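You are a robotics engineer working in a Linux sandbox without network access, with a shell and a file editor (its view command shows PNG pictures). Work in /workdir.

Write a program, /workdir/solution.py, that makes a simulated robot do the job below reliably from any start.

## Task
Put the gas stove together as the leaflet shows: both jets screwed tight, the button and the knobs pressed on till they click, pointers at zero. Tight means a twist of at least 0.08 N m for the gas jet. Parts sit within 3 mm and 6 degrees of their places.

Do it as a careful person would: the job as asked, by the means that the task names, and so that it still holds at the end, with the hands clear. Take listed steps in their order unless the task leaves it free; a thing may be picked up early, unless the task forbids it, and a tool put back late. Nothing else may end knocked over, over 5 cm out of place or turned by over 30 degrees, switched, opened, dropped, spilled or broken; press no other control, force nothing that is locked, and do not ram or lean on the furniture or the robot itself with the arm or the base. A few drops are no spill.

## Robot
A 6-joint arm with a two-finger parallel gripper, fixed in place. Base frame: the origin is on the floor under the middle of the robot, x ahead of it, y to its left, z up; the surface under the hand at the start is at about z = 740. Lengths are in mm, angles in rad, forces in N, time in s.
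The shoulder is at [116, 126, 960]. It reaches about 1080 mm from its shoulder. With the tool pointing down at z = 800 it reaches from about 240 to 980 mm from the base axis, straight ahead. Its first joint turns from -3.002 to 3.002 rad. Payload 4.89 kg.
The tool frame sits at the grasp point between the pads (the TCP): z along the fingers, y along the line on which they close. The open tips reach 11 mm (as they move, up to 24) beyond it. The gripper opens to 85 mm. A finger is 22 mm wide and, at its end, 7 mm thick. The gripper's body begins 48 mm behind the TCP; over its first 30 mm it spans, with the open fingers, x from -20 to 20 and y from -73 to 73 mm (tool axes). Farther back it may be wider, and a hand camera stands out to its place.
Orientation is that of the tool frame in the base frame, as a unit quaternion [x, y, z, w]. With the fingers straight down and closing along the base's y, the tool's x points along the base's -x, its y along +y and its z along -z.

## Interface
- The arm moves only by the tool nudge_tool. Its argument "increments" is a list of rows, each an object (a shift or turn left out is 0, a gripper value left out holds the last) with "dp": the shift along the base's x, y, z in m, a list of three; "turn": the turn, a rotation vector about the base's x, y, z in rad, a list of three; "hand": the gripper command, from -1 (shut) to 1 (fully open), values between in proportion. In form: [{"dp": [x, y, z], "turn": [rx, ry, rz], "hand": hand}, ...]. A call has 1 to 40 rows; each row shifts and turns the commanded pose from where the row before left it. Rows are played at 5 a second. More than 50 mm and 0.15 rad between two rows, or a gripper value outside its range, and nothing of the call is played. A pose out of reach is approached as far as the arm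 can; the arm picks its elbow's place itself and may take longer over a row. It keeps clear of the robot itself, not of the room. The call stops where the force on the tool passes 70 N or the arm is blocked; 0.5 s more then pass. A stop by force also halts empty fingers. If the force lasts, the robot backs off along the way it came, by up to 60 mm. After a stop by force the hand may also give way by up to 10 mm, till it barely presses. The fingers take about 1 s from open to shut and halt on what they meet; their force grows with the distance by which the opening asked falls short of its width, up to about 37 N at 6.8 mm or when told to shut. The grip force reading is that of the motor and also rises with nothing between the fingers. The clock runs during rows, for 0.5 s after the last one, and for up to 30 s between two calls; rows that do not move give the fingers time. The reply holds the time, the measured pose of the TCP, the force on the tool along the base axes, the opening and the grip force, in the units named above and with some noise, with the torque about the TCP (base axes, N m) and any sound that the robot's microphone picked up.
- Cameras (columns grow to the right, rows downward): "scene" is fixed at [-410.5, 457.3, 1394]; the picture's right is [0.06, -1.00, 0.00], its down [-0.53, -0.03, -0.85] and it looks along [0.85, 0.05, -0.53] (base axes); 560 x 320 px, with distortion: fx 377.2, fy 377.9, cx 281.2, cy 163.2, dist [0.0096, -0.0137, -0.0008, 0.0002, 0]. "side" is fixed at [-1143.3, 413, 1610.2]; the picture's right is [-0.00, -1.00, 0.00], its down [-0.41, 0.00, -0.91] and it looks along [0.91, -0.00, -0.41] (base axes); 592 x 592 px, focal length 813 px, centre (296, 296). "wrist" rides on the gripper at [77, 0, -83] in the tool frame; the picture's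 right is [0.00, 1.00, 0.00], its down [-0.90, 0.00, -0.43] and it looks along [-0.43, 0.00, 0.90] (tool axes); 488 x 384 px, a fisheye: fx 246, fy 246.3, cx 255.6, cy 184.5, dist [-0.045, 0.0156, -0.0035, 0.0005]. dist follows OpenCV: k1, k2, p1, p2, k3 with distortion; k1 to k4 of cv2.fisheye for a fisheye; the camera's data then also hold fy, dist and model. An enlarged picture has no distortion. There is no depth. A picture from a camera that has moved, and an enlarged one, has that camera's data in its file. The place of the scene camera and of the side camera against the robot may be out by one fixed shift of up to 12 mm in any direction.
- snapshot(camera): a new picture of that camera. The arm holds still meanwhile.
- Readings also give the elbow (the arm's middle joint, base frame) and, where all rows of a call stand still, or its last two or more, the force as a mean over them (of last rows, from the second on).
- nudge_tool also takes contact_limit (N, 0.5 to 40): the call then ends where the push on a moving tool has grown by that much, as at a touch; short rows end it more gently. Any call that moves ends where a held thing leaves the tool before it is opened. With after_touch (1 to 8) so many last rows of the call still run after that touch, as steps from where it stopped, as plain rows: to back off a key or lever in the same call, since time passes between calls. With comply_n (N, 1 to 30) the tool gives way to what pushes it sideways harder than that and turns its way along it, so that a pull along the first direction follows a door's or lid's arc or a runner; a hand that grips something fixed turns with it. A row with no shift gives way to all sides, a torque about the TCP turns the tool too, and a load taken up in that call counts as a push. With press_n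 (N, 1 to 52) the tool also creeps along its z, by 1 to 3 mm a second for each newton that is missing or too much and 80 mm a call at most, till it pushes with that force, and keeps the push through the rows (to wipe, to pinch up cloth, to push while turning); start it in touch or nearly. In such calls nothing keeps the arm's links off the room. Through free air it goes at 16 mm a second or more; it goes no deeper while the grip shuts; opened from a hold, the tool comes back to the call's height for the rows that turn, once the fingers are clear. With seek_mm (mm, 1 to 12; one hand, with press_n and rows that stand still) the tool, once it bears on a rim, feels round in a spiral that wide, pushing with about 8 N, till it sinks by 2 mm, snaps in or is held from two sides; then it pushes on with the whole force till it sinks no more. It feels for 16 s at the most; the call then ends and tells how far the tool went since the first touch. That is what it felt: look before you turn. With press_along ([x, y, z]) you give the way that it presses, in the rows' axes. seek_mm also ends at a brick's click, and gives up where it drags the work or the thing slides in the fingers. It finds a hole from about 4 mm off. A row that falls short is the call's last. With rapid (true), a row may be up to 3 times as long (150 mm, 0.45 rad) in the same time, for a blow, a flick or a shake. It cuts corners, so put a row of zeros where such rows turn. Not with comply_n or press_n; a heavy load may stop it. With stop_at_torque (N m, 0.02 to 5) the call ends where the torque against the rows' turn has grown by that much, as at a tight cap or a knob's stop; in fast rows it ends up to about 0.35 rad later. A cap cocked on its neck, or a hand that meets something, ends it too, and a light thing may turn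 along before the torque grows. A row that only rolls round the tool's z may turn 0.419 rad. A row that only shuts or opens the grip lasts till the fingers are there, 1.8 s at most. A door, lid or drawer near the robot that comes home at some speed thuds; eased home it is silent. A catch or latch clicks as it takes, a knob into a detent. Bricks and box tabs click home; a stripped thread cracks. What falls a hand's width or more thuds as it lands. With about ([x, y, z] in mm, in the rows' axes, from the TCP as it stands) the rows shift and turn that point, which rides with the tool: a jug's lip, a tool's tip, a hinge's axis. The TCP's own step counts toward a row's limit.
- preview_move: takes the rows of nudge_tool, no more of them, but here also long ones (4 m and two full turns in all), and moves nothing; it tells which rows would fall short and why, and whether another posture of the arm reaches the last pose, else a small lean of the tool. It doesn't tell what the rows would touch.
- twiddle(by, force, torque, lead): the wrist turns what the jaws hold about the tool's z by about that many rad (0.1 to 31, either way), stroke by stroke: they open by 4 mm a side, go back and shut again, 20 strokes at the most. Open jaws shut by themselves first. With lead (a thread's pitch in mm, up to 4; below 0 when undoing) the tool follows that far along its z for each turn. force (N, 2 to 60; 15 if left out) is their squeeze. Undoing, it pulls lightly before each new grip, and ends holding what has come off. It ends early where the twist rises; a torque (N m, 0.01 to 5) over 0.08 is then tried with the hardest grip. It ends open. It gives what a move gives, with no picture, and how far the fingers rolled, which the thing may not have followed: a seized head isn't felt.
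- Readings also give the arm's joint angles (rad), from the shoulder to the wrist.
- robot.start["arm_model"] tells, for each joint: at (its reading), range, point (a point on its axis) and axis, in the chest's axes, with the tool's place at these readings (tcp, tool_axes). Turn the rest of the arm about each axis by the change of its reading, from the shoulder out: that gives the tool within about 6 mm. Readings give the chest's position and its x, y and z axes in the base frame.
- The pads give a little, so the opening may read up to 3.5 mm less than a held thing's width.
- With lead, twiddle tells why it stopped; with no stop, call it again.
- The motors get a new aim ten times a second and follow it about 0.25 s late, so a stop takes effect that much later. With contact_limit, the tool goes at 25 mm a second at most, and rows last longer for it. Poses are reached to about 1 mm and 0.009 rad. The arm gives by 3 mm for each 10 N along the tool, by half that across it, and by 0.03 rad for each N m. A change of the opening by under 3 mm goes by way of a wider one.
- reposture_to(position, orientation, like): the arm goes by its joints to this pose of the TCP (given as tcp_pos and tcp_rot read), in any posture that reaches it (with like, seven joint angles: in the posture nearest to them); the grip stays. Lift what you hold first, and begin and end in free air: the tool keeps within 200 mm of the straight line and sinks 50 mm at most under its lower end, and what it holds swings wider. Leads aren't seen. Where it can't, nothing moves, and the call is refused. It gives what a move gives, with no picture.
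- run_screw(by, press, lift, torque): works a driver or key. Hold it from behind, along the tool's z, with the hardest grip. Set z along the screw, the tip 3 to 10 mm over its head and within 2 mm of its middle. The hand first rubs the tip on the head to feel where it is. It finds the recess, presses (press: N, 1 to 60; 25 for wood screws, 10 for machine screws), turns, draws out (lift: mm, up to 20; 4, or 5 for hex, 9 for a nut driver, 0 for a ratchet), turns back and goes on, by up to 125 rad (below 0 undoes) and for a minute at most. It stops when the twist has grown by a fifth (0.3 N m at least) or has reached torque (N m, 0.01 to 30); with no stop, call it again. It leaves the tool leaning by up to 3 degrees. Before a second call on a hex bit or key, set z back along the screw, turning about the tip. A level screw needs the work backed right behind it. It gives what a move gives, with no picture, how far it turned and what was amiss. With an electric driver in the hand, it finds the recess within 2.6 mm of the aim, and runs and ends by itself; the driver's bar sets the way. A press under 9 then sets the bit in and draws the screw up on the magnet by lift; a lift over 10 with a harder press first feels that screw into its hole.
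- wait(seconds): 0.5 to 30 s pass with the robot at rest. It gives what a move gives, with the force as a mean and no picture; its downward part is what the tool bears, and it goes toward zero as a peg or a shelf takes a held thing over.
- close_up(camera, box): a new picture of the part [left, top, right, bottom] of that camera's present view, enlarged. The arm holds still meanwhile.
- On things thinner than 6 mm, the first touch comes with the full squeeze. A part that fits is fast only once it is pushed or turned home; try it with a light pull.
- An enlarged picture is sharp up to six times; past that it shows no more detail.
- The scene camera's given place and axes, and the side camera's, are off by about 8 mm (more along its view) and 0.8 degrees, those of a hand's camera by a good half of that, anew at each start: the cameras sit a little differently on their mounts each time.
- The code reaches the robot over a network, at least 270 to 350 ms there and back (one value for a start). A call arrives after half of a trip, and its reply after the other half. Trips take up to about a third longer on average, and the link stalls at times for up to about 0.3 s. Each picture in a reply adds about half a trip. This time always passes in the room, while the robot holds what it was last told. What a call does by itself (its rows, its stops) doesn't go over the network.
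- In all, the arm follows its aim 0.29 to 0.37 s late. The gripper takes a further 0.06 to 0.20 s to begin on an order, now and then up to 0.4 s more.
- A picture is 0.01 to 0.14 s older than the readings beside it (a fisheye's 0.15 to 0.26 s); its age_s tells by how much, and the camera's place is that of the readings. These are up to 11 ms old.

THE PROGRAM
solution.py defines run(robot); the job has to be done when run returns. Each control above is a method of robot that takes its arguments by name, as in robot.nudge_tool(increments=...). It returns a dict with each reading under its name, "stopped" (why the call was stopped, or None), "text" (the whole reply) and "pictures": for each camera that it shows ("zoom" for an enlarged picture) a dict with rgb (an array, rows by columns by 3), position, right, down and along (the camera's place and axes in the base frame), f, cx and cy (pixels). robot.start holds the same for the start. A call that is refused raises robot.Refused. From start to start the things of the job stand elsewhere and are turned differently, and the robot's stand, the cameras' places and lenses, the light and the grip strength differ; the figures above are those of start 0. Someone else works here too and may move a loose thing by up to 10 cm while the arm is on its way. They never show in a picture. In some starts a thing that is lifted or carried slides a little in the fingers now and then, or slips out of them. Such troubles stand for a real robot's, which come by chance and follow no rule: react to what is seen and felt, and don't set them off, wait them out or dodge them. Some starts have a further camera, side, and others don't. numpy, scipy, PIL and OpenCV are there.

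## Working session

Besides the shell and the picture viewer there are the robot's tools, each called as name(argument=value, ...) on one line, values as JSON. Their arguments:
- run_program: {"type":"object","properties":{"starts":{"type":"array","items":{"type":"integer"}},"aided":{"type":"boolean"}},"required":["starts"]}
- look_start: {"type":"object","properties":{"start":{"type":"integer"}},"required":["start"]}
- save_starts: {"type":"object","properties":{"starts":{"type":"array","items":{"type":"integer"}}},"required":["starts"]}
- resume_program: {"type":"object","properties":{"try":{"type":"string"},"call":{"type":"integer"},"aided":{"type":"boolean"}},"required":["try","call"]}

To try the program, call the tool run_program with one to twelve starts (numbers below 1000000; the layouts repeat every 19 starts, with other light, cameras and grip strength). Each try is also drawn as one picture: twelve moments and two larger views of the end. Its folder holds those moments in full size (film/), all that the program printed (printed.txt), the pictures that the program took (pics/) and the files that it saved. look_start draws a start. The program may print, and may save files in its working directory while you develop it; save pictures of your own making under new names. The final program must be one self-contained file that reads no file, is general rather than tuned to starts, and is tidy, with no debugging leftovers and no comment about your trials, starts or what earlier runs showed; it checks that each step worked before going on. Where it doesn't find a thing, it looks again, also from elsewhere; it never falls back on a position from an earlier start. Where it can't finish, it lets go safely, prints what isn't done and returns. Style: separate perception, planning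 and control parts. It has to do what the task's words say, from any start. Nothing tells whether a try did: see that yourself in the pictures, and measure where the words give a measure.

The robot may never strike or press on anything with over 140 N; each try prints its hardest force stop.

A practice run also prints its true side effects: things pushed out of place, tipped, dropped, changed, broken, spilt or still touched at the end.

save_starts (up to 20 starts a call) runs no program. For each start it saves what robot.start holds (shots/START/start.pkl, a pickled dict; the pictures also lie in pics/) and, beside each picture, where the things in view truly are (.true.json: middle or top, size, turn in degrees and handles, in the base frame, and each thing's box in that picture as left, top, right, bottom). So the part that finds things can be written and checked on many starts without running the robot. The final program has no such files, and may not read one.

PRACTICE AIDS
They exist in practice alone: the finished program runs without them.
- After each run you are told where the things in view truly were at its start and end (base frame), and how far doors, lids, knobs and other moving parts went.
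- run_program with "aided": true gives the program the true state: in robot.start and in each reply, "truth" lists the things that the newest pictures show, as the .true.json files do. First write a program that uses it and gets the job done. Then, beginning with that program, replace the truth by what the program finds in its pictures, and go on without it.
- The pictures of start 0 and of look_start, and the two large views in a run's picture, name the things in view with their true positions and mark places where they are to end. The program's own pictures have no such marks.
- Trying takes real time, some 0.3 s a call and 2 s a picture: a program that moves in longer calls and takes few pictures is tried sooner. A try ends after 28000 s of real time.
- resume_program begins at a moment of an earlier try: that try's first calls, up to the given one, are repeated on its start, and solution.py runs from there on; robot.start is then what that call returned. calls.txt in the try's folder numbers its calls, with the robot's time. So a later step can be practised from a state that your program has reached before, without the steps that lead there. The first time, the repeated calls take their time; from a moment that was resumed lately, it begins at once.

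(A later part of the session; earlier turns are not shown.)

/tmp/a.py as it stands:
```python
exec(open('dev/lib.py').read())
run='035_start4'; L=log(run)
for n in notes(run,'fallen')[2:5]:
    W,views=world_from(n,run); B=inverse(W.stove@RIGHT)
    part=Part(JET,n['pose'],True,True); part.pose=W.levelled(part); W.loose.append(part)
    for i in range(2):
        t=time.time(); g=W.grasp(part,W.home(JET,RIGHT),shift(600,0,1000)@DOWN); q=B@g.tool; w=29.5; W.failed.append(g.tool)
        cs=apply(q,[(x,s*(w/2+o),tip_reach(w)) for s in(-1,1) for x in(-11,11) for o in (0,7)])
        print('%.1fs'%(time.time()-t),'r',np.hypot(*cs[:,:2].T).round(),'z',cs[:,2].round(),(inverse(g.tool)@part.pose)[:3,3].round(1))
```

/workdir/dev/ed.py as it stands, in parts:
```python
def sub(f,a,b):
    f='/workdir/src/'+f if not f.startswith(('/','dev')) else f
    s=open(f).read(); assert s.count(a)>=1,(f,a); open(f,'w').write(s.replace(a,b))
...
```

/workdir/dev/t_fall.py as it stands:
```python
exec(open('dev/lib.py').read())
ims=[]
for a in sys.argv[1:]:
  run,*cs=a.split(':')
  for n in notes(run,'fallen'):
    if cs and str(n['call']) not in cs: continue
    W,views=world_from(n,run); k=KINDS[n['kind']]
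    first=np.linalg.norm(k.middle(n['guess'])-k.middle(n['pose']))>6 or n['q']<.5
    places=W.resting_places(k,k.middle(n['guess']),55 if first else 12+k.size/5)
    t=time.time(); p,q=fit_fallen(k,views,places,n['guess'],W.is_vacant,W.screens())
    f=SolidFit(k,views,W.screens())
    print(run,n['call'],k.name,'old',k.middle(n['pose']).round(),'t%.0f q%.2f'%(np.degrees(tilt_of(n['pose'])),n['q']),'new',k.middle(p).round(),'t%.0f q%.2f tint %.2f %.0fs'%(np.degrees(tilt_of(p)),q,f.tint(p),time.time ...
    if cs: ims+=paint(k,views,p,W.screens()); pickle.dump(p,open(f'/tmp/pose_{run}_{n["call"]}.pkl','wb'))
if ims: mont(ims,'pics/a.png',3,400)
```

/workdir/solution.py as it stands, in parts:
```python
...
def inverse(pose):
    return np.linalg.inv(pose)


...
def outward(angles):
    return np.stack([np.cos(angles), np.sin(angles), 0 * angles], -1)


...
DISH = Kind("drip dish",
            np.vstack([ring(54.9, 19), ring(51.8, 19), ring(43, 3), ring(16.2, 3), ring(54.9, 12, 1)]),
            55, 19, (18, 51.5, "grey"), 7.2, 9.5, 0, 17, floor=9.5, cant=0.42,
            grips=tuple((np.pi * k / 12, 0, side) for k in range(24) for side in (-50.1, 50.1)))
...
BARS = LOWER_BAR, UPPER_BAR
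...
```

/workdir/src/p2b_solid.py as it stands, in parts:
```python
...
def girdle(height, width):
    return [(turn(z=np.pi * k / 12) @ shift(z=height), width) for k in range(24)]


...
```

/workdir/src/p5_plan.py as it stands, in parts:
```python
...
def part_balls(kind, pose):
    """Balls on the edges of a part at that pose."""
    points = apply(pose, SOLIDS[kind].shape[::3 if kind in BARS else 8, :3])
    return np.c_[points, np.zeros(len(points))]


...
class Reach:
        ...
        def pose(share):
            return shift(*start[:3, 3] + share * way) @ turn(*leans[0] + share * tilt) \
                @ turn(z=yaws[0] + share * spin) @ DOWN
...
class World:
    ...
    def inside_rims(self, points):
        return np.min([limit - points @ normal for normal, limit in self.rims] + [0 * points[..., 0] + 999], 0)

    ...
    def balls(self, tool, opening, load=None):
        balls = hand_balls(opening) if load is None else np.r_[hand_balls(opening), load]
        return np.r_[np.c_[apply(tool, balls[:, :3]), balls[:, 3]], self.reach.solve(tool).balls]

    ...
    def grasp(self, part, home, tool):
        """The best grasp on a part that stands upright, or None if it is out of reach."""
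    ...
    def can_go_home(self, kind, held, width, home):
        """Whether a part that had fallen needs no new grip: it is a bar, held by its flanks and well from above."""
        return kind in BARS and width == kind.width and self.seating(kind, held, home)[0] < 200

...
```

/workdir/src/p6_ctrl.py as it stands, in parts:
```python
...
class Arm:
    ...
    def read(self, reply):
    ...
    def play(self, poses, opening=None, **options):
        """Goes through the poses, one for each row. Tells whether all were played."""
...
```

```bash
cd /workdir; sed -n 140,440p src/p4_find.py
```

```text
    return np.array([np.nonzero(gaps < tolerance)[0], partners[gaps < tolerance]])


def fit_mount(pictures, tools):
    """The camera's stated pose on the hand, and by how much its stated places differ from the readings."""
    cameras = [View(picture).pose for picture in pictures]
    rows = np.vstack([np.c_[tool[:3, :3], np.eye(3)] for tool in tools] + [np.eye(6)[3:] * 0.05])
    gaps = np.hstack([camera[:3, 3] - tool[:3, 3] for camera, tool in zip(cameras, tools)] + [np.zeros(3)])
    solution = np.linalg.lstsq(rows, gaps, rcond=None)[0]
    mount = shift(*solution[:3])
    turns = [tool[:3, :3].T @ camera[:3, :3] for camera, tool in zip(cameras, tools)]
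    mount[:3, :3] = Rotation.from_matrix(turns).mean().as_matrix()
    return mount, solution[3:]


def calibrate(views, frame):
    """The error of the camera's mount that makes all views agree on the specks.

    Gives that error, the specks' places and how far the views still disagree (None if too few agree).
    """
    rays = [apply(inverse(view.pose), find_specks(view, frame)) for view in views]

    def land(guess):
        cameras = [view.pose @ shift(*guess[:3]) @ turn(*guess[3:6]) for view in views]
        turned = [ray @ camera[:3, :3].T for ray, camera in zip(rays, cameras)]
        return [camera[:3, 3] + ray * (guess[6] - camera[2, 3]) / ray[:, 2:]
                for ray, camera in zip(turned, cameras)]

    def match(guess, reach, tolerance):
        specks = land(guess)
        found = [(a, b, *pair_up(specks[a], specks[b], reach, tolerance))
                 for a, b in combinations(range(len(views)), 2)]
        return [pairs for pairs in found if len(pairs[2]) > 15]

    def misfit(guess, matches):
        specks = land(guess)
        return np.vstack([specks[a][i] - specks[b][j] for a, b, i, j in matches])[:, :2].ravel()

    guesses = [np.r_[0, 0, depth, 0, 0, 0, frame[2, 3]] for depth in (0, -12, 12, -24, 24)]
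    guess = max(guesses, key=lambda guess: sum(len(pairs[2]) for pairs in match(guess, 25, 1.2)))
    for reach, tolerance in ((25, 1.2), (6, 0.9), (2, 0.7)):
        matches = match(guess, reach, tolerance)
        if len(matches) < len(views):
            return None
        guess = least_squares(misfit, guess, args=(matches,), loss="soft_l1", f_scale=0.3, x_scale="jac").x
    specks = np.vstack(land(guess))
    groups = cKDTree(specks).query_ball_point(specks, 0.8)
    specks = np.array([specks[group].mean(0) for k, group in enumerate(groups) if k == min(group)])
    return shift(*guess[:3]) @ turn(*guess[3:6]), specks, misfit(guess, matches).std()


def fit_stove(views, middle):
    """The bare stove's exact pose from the rough pose of its middle, and the fit's quality."""
    fit = EdgeFit(STOVE_SHAPE, views[:1])
    poses = [middle @ turn(z=half + yaw) @ inverse(STOVE_MIDDLE)
             for half in (0, np.pi) for yaw in np.radians(np.arange(-9, 9.1, 1))]
    pose = fit.search(poses, lattice(24, 1.5, *np.eye(3)[:2]), 1.0)
    fit = EdgeFit(STOVE_SHAPE, views)
    pose = fit.refine(fit.refine(pose, np.eye(4), (0, 1, 5), 2.5), np.eye(4), (0, 1, 5))
    return pose, fit.quality(pose)


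def follow_stove(view, stove, specks, reach):
    """The stove's pose within reach of the given one, by its specks (known in its frame), or None."""
    seen = apply(inverse(stove), find_specks(view, stove @ STOVE_MIDDLE))
    tries = [pair_up(apply(turn(z=yaw), seen), specks, reach, 0.8) for yaw in np.arange(-reach, reach + 1, 2) / 250]
    i, j = max(tries, key=lambda pairs: pairs.shape[1])
    if len(i) < max(13, len(seen) / 6):
        return None
    if np.linalg.norm((specks[j] - seen[i]).mean(0)) < 0.5 and np.std(specks[j] - seen[i]) < 0.4:
        return stove
    change = least_squares(lambda c: (apply(shift(*c[:2]) @ turn(z=c[2]), specks[j]) - seen[i]).ravel(),
                           np.zeros(3), loss="soft_l1").x
    return stove @ shift(*change[:2]) @ turn(z=change[2])


# ---------------------------------------------------------------- the table and what stands on it

def find_leaflet(views, table):
    """The leaflet's frame (on its foot line, y towards its back), half width and run per rise, or None."""
    sift = cv2.SIFT_create(700)
    marks = []
    for view in views:
        keys, codes = sift.detectAndCompute(cv2.cvtColor(view.picture["rgb"], cv2.COLOR_RGB2GRAY), None)
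        if len(keys) > 5:
            marks.append((view.place, view.rays(np.array([key.pt for key in keys])), codes))
    cloud = [np.zeros((0, 3))]
    for (a, rays_a, codes_a), (b, rays_b, codes_b) in combinations(marks, 2):
        pairs = [(best.queryIdx, best.trainIdx) for best, second in cv2.BFMatcher().knnMatch(codes_a, codes_b, 2)
                 if best.distance < 0.8 * second.distance]
        if pairs and np.linalg.norm(b - a) > 100:
            first, second = rays_a[[i for i, _ in pairs]], rays_b[[j for _, j in pairs]]
            normal = np.cross(first, second)
            depth = (np.cross(b - a, second) * normal).sum(1) / ((normal ** 2).sum(1) + 1e-9)
            meet = (abs(unit(normal) @ (b - a)) < 4) & (depth > 200) & (depth < 900)
            cloud.append((a + first * depth[:, None])[meet])
    cloud = apply(inverse(table), np.vstack(cloud))
    cloud = cloud[(cloud[:, 2] > 15) & (cloud[:, 2] < 330) & (np.hypot(*cloud[:, :2].T) < 480)]
    if len(cloud) < 30:
        return None
    best = np.zeros(len(cloud), bool)
    for a, b, c in cloud[np.random.default_rng(0).integers(len(cloud), size=(3000, 3))]:
        normal = unit(np.cross(b - a, c - a))
        near = abs((cloud - a) @ normal) < 4
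        if 0.15 < abs(normal[2]) < 0.75 and near.sum() > best.sum():
            best = near
    if best.sum() < 25:
        return None
    sheet = cloud[best]
    middle = sheet.mean(0)
    normal = np.linalg.svd(sheet - middle, full_matrices=False)[2][2]
    normal *= np.sign(normal[2])
    run = normal[2] / np.hypot(*normal[:2])
    frame = shift(*middle[:2]) @ turn(z=np.arctan2(normal[0], -normal[1])) @ shift(y=-run * middle[2])
    low, high = np.percentile(apply(inverse(frame), sheet)[:, 0], (1, 99))
    return table @ frame @ shift((low + high) / 2), (high - low) / 2 + 25, run


def find_rims(views, table):
    """The table's near, left, right and far edge, each as outward normal and its distance from the origin."""
    plan = Plan(table, (720, 720), 3)
    field = plan.merge(views)[1]
    cells = plan.local(*np.meshgrid(*map(np.arange, plan.count)))

    def strongest(yaw, inner, outer):
        normal = outward(np.array(yaw))[:2]
        out, beside = cells @ normal, abs(cells @ [-normal[1], normal[0]])
        band = (out > 230) & (out < 700) & (beside >= inner) & (beside < outer)
        marks = np.bincount((out[band] / 3).astype(int), field[band] @ doubled(normal)) * 1.5 / (outer - inner)
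        return marks.max(), yaw, 3 * marks.argmax() + 1.5

    sides = [(np.pi, 0, 270), (np.pi / 2, 0, 270), (-np.pi / 2, 0, 270), (0, 270, 470)]   # the leaflet hides the last's middle
    rims = max(([strongest(yaw + side, *span) for side, *span in sides] for yaw in np.radians(np.arange(-35, 35, 0.7))),
               key=lambda rims: sum(rim[0] for rim in rims))
    normals = [table[:3, :3] @ outward(np.array(yaw)) for _, yaw, _ in rims]
    return [(normal, normal @ table[:3, 3] + (distance if mark > 0.3 else 700))
            for normal, (mark, _, distance) in zip(normals, rims)]


def table_colour(views, table, is_free):
    plan = Plan(table @ shift(-100), (200, 420), 5)
    rgb = plan.merge(views)[0]
    return np.median(rgb[is_free(plan.points()) & (rgb[..., 0] > 0)], axis=0)


def round_marks(plan, kind, rgb, field):
    """For each cell, how much the top of a round part of that kind seems to lie there."""
    _, inner, name = kind.face
    offsets = plan.offsets(kind.radius + 12)
    radius = np.linalg.norm(offsets, axis=-1)
    rims = sum(np.exp(-(radius - r) ** 2 / 2) / r for r in (kind.radius - 0.3, inner) if r)
    kernel = doubled(unit(offsets)) * (rims / rims.sum())[..., None]
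    marks = sum(correlate(field[..., k].copy(), kernel[..., k]) for k in range(2))
    top = (radius < kind.radius - 1) & (radius >= inner)
    around = (radius > kind.radius + 6) & (radius < kind.radius + 12)
    top, around = top / top.sum(), around / around.sum()
    if name == "dark":
        darker = ramp(correlate(np.log(rgb.mean(-1) + 5), around - top), 0.05, 0.45)
        return marks + 0.6 * darker * correlate(colour(rgb, "grey"), top)
    return marks + 0.6 * correlate(colour(rgb, name), top if name == "grey" else top - around)


def bar_kind(guess, views, pose):
    """The kind of the bar at that pose: a lower one has a gap in its upper edge. The guess if no view shows it."""
    total = 0.0
    for view in views:
        x, y, z = unit(apply(inverse(pose), view.place) - 86.5 * UP)
        spots = [[(along + k, 0, height) for k in (-1, 0, 1)] for height in (92.5, 80.5) for along in (0, -11, 11)]
        pixels = view.project(apply(pose, spots))
        if view.inside(pixels).all() and abs(y) > max(0.25, 1.3 * abs(x)):
            light = np.log(sample(view.rgb, pixels).mean((1, 2)) + 5).reshape(2, 3)
            gaps = light[:, 0] - light[:, 1:].mean(1)
            total += (gaps[0] - gaps[1]) * view.scale(pose[:3, 3]) ** 2
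    return BARS[int(total < 0)] if total else guess


def fit_standing(kind, views, guess, span, turns=None):
    """The pose of a part that stands upright near the guess, and the fit's quality."""
    if turns is None:
        turns = np.arange(-4, 5) if kind in BARS else {JET: range(0, 60, 5), KNOB: range(0, 180, 5)}.get(kind, [0])
    fit = EdgeFit(kind.shape, views)
    along = guess[:3, 0] * (2.5 if kind in BARS else 1)
    pose = fit.search([guess @ turn(z=yaw) for yaw in np.radians(turns)], lattice(span, 0.8, along, guess[:3, 1]), 0.4)
    pose = fit.refine(pose, np.eye(4), (0, 1, 5) if len(turns) > 1 else (0, 1))
    if kind is KNOB:
        ends = [[(0, side * (BLADE + k), 26) for k in range(-3, 4)] for side in (-1, 1)]
        white = sum(sample(view.rgb, view.project(apply(pose, ends)))[..., 1].mean(1) for view in views)
        pose = pose @ turn(z=np.pi * (white[1] > white[0]))
    return pose, fit.quality(pose)


def best_views(views, point, count):
    """The views that show that point largest and clear of the fingers."""
    showing = [view for view in views if view.inside(view.project(point), 12) and view.slopes(point)[1] < 0.12]
    return sorted(showing, key=lambda view: np.linalg.norm(view.place - point) / view.focal[0])[:count]


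def find_bars(views, table, is_free, known):
    """Marks and parts for the bars that stand in the wooden racks, where they are parallel and a slot apart."""
    plan = Plan(table @ shift(-50), (430, 700), 3)
    light = table_colour(views, table, is_free).mean()
    black = 1 - ramp(plan.merge(views, BAR_IN_RACK + 90)[0].mean(-1) / light, 0.35, 0.7)
    wood = cv2.blur(colour(plan.merge(views, 25)[0], "yellow"), (17, 17))
    marks, yaws = plan.best_oblong(black, np.array([74, 4]), 16, np.radians(np.arange(0, 180, 3)))
    fits, found = [], []

    def try_at(guess):
        near = best_views(views, apply(guess, 84 * UP), 4)
        if near and all(gap_to(part, guess[:3, 3]) > 12 for quality, part in fits if quality > 0.65):
            pose, quality = fit_standing(LOWER_BAR, near, guess, 12)
            if quality > 0.4 and is_free(apply(pose, [(-50, 0, 0), (50, 0, 0)])).all():
                fits.append((quality, Part(bar_kind(LOWER_BAR, near, pose), pose)))

    def goes_with(part, other):
        gap, skew = gap_to(other, part.middle), abs(part.pose[:3, 0] @ other.pose[:3, 1])
        return gap > 90 or (25 < gap < 50 and skew < 0.08)

    for part in known:
        if part.kind in BARS:
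            try_at(part.pose)
    for mark, place, cell in plan.peaks(marks * (wood > 0.25) * is_free(plan.points()), 25, 30):
        if mark > 0.2:
            try_at(shift(*place + BAR_IN_RACK * UP) @ turn(z=yaw_of(table) + yaws[cell]))
    for (quality, part), side in product(list(fits), (-1, 1)):
        if quality > 0.65:
            try_at(part.pose @ shift(y=side * SLOT_SPACING))
    for quality, part in sorted(fits, key=lambda fit: -fit[0]):
        if all(goes_with(part, other) for _, other in found):
            found.append((1.5 + quality, part))
    return found


def gap_to(part, point):
    """How far a point lies beside a part, seen from above."""
    along, across, _ = apply(inverse(part.pose), point)
    return np.hypot(max(0, abs(along) - part.kind.half_length), across) - part.kind.radius


def find_parts(views, table, is_free, wanted, known):
    """The loose parts that stand on the table; those that were known and have not moved stay the same.

    wanted lists their kinds, and is_free tells where they may be.
    """
    plan = Plan(table @ shift(-50), (430, 700), 1.5)
    free = is_free(plan.points())
    found = find_bars(views, table, is_free, known) if set(wanted) & set(BARS) else []
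    for height in sorted({kind.face[0] for kind in wanted if kind.face}):
        rgb, field = plan.merge(views, height)
        for kind in {kind for kind in wanted if kind.face and kind.face[0] == height}:
            marks = round_marks(plan, kind, rgb, field) * free
            found += [(mark, Part(kind, shift(*place))) for mark, place, _ in plan.peaks(marks, 15, 5) if mark > 0.75]
    found += [(mark + 2, old) for (mark, part), old in product(found, known)
              if old.kind in (part.kind, LOOKALIKE.get(part.kind)) and np.linalg.norm(part.middle - old.middle) < 9]
    parts, left = [], list(wanted)
    for _, part in sorted(found, key=lambda entry: -entry[0]):
        kind = part.kind if part.kind in left else LOOKALIKE.get(part.kind)
        apart = [min(gap_to(other, part.pose[:3, 3]), gap_to(part, other.pose[:3, 3])) for other in parts]
        if kind in left and min(apart, default=99) > 12:
            left.remove(kind)
            parts.append(part if kind is part.kind else Part(kind, part.pose))
    return parts


def fit_held(kind, view, tool, expected):
    """The pose of the part in the fingers, given the pose expected there, and the fit's quality."""
    fit = EdgeFit(kind.shape, [view])
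    expected, grip = tool @ expected, tool @ shift(z=18)
    if kind is DISH:
        swings = [turn(roll, pitch) for roll in np.arange(-0.4, 0.41, 0.04) for pitch in np.arange(-0.2, 0.21, 0.05)]
        pose = fit.search([grip @ swing @ inverse(grip) @ expected for swing in swings],
                          lattice(4, 1, tool[:3, 0], tool[:3, 2]), 0.8)
        pose = fit.refine(fit.refine(pose, tool, range(5), 2.5), tool, range(5))
        return inverse(tool) @ pose, fit.quality(pose)
    still = fit.refine(expected, tool, (0, 1))
    slid = fit.search([grip @ turn(y=pitch) @ inverse(grip) @ still for pitch in np.arange(-0.4, 0.41, 0.04)],
                      lattice(9, 0.6, tool[:3, 0], tool[:3, 2]), 0.3)
    slid = fit.refine(slid, tool, (0, 1, 2, 4))
    pose = slid if fit.quality(slid) > fit.quality(still) + 0.08 else still
    return inverse(tool) @ pose, fit.quality(pose)


def fit_lean(view, home):
    """How far the beam of a bar that stands in its sockets leans aside, in base axes."""
    fit = EdgeFit(LOWER_BAR.shape, [view])
    pose = fit.search([home @ turn(x=lean) for lean in np.arange(-0.13, 0.131, 0.004)], np.zeros((1, 3)), 0.3)
    return LOWER_BAR.height * (pose - home)[:3, 2]


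def fit_seated(kind, views, home):
    """The pose of a part that stands in or over its home, and the fit's quality."""
    fit = EdgeFit(SOLIDS[kind].shape if kind in BARS else kind.shape, views)
    turns = [turn(z=yaw) for yaw in np.radians(range(0, 60, 5) if kind is JET else [0])]
    if kind in BARS:
        turns = [turn(x=lean) for lean in np.arange(-0.12, 0.121, 0.015)]
    pose = fit.search([home @ one for one in turns], np.arange(-2, kind.lead + 2, 0.3)[:, None] * UP, 0.5)
    pose = fit.refine(pose, np.eye(4), (0, 1) if len(views) == 1 else range(6), 2.5 if kind in BARS else 1.2)
    return pose, fit.quality(pose)
```

```bash
cd /workdir; sed -i 's/x, y, z = unit(apply(inverse(pose), view.place) - 86.5/x, y, _ = unit(apply(inverse(pose), view.place) - 86.5/' src/p4_find.py; awk 'length>120{print FILENAME":"FNR": "$0}' src/*.py
```

```text
src/p2b_solid.py:31:     lower, upper = [(-3.5, 78), (-3.5, 86.5), (3.5, 86.5), (3.5, 78)], [(3.5, 95), (3.5, 86.5), (-3.5, 86.5), (-3.5, 95)]
src/p2b_solid.py:44:     JET: Solid("yellow", [(0, 12), (5.2, 12), (2.6, 16), (0, 16)], girdle(6, 17), [slab(polygon(9, 6), 0, 12)], np.pi / 3),
src/p4_find.py:271:     sides = [(np.pi, 0, 270), (np.pi / 2, 0, 270), (-np.pi / 2, 0, 270), (0, 270, 470)]   # the leaflet hides the last's middle
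src/p5_plan.py:257:                            for kind, place in self.seated if kind not in (DISH, *BARS) for share in (0.4, 0.7, 1)], (-1, 4))
src/p5_plan.py:281:         places = places[(gaps < kind.size / 2 + 2) & (gaps > (-30 if kind in BARS else 0)) & (self.inside_rims(places) > -5)]
src/p5_plan.py:382:             return 0 if self.can_go_home(kind, held, grasp.width, home) else 200 + self.standing(kind, held, grasp.width)[0]
src/p5_plan.py:407:         """The direction in which a gripped part is lifted: along its axis, or else as upright as its neighbours allow."""
src/p5_plan.py:410:         balls, blocks = self.balls(tool, width, part_balls(part.kind, inverse(tool) @ part.pose)), self.blocks(without=part)
src/p5_plan.py:415:         return min(unit(UP + np.vstack([slope * outward(np.arange(12) * np.pi / 6) for slope in (0, 0.5, 1, 1.5)])), key=cost)
src/p5_plan.py:436:                 for limit in {min(lean, limit) for limit in (0.6, 0.75, 0.9, 1.05)} for yaw in np.arange(12) * np.pi / 6]
src/p6_ctrl.py:100:         self.play([pose(share) for share in np.linspace(0, 1, 1 + int(np.ceil(length / step)))[1:]], contact_limit=limit)
src/p7_job.py:126:         wanted = Counter(kind for kind, _ in STEPS[len(world.seated):]) - Counter([lost, *(part.kind for part in strays)])
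```

```bash
cd /workdir; cat > /tmp/e.py <<'E'
exec(open('dev/ed.py').read())
sub('p2b_solid.py','''    lower, upper = [(-3.5, 78), (-3.5, 86.5), (3.5, 86.5), (3.5, 78)], [(3.5, 95)''','''    lower = [(-3.5, 78), (-3.5, 86.5), (3.5, 86.5), (3.5, 78)]
    upper = [(3.5, 95)''')
sub('p2b_solid.py','girdle(6, 17), [slab','girdle(6, 17),\n               [slab')
sub('p4_find.py','''    sides = [(np.pi, 0, 270), (np.pi / 2, 0, 270), (-np.pi / 2, 0, 270), (0, 270, 470)]   # the leaflet hides the last's middle
''','''    # The leaflet hides the middle of the far edge.
    sides = [(np.pi, 0, 270), (np.pi / 2, 0, 270), (-np.pi / 2, 0, 270), (0, 270, 470)]
''')
f='p5_plan.py'
sub(f,'''(DISH, *BARS) for share in (0.4''','''(DISH, *BARS)
                           for share in (0.4''')
sub(f,'''        places = places[(gaps < kind.size / 2 + 2) & (gaps > (-30 if kind in BARS else 0)) & (self.inside_rims(places) > -5)]
''','''        borne = (gaps < kind.size / 2 + 2) & (gaps > (-30 if kind in BARS else 0))
        places = places[borne & (self.inside_rims(places) > -5)]
''')
sub(f,'''            return 0 if self.can_go_home(kind, held, grasp.width, home) else 200 + self''','''            if self.can_go_home(kind, held, grasp.width, home):
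                return 0
            return 200 + self''')
sub(f,'along its axis, or else as upright as its neighbours allow.','along its axis, or as steeply as its neighbours allow.')
sub(f,'''        balls, blocks = self.balls(tool, width, part_balls(part.kind, inverse(tool) @ part.pose)), self.blocks(without=part)
''','''        balls = self.balls(tool, width, part_balls(part.kind, inverse(tool) @ part.pose))
        blocks, sides = self.blocks(without=part), outward(np.arange(12) * np.pi / 6)
''')
sub(f,'[slope * outward(np.arange(12) * np.pi / 6) for slope in (0, 0.5','[slope * sides for slope in (0, 0.5')
sub(f,'0.9, 1.05)} for yaw','0.9, 1.05)}\n                for yaw')
sub('p6_ctrl.py','''        self.play([pose(share) for share in np.linspace(0, 1, 1 + int(np.ceil(length / step)))[1:]], contact_limit=limit)
''','''        shares = np.linspace(0, 1, 1 + int(np.ceil(length / step)))[1:]
        self.play([pose(share) for share in shares], contact_limit=limit)
''')
sub('p7_job.py','''STEPS[len(world.seated):]) - Counter([lost''','''STEPS[len(world.seated):])
        wanted -= Counter([lost''')
E
python /tmp/e.py; dev/build.sh; awk 'length>120' solution.py | wc -l; python -c "import solution"; python /tmp/a.py | head -2; python dev/t_fall.py 034_start32:408; cp solution.py final_v1.py; cp -r src src_bak6; grep -c "practice" solution.py
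```

```text
2291 solution.py
0
0.3s r [43. 47. 25. 31. 40. 42. 19. 24.] z [7. 7. 7. 7. 7. 7. 7. 7.] [-6.  -0.  27.1]
0.3s r [19. 24. 40. 42. 25. 31. 43. 47.] z [7. 7. 7. 7. 7. 7. 7. 7.] [ 6.   0.  27.1]
034_start32 408 small burner cap old [573. 424. 792.] t15 q0.43 new [581. 425. 809.] t74 q0.74 tint 0.85 5s
0
```

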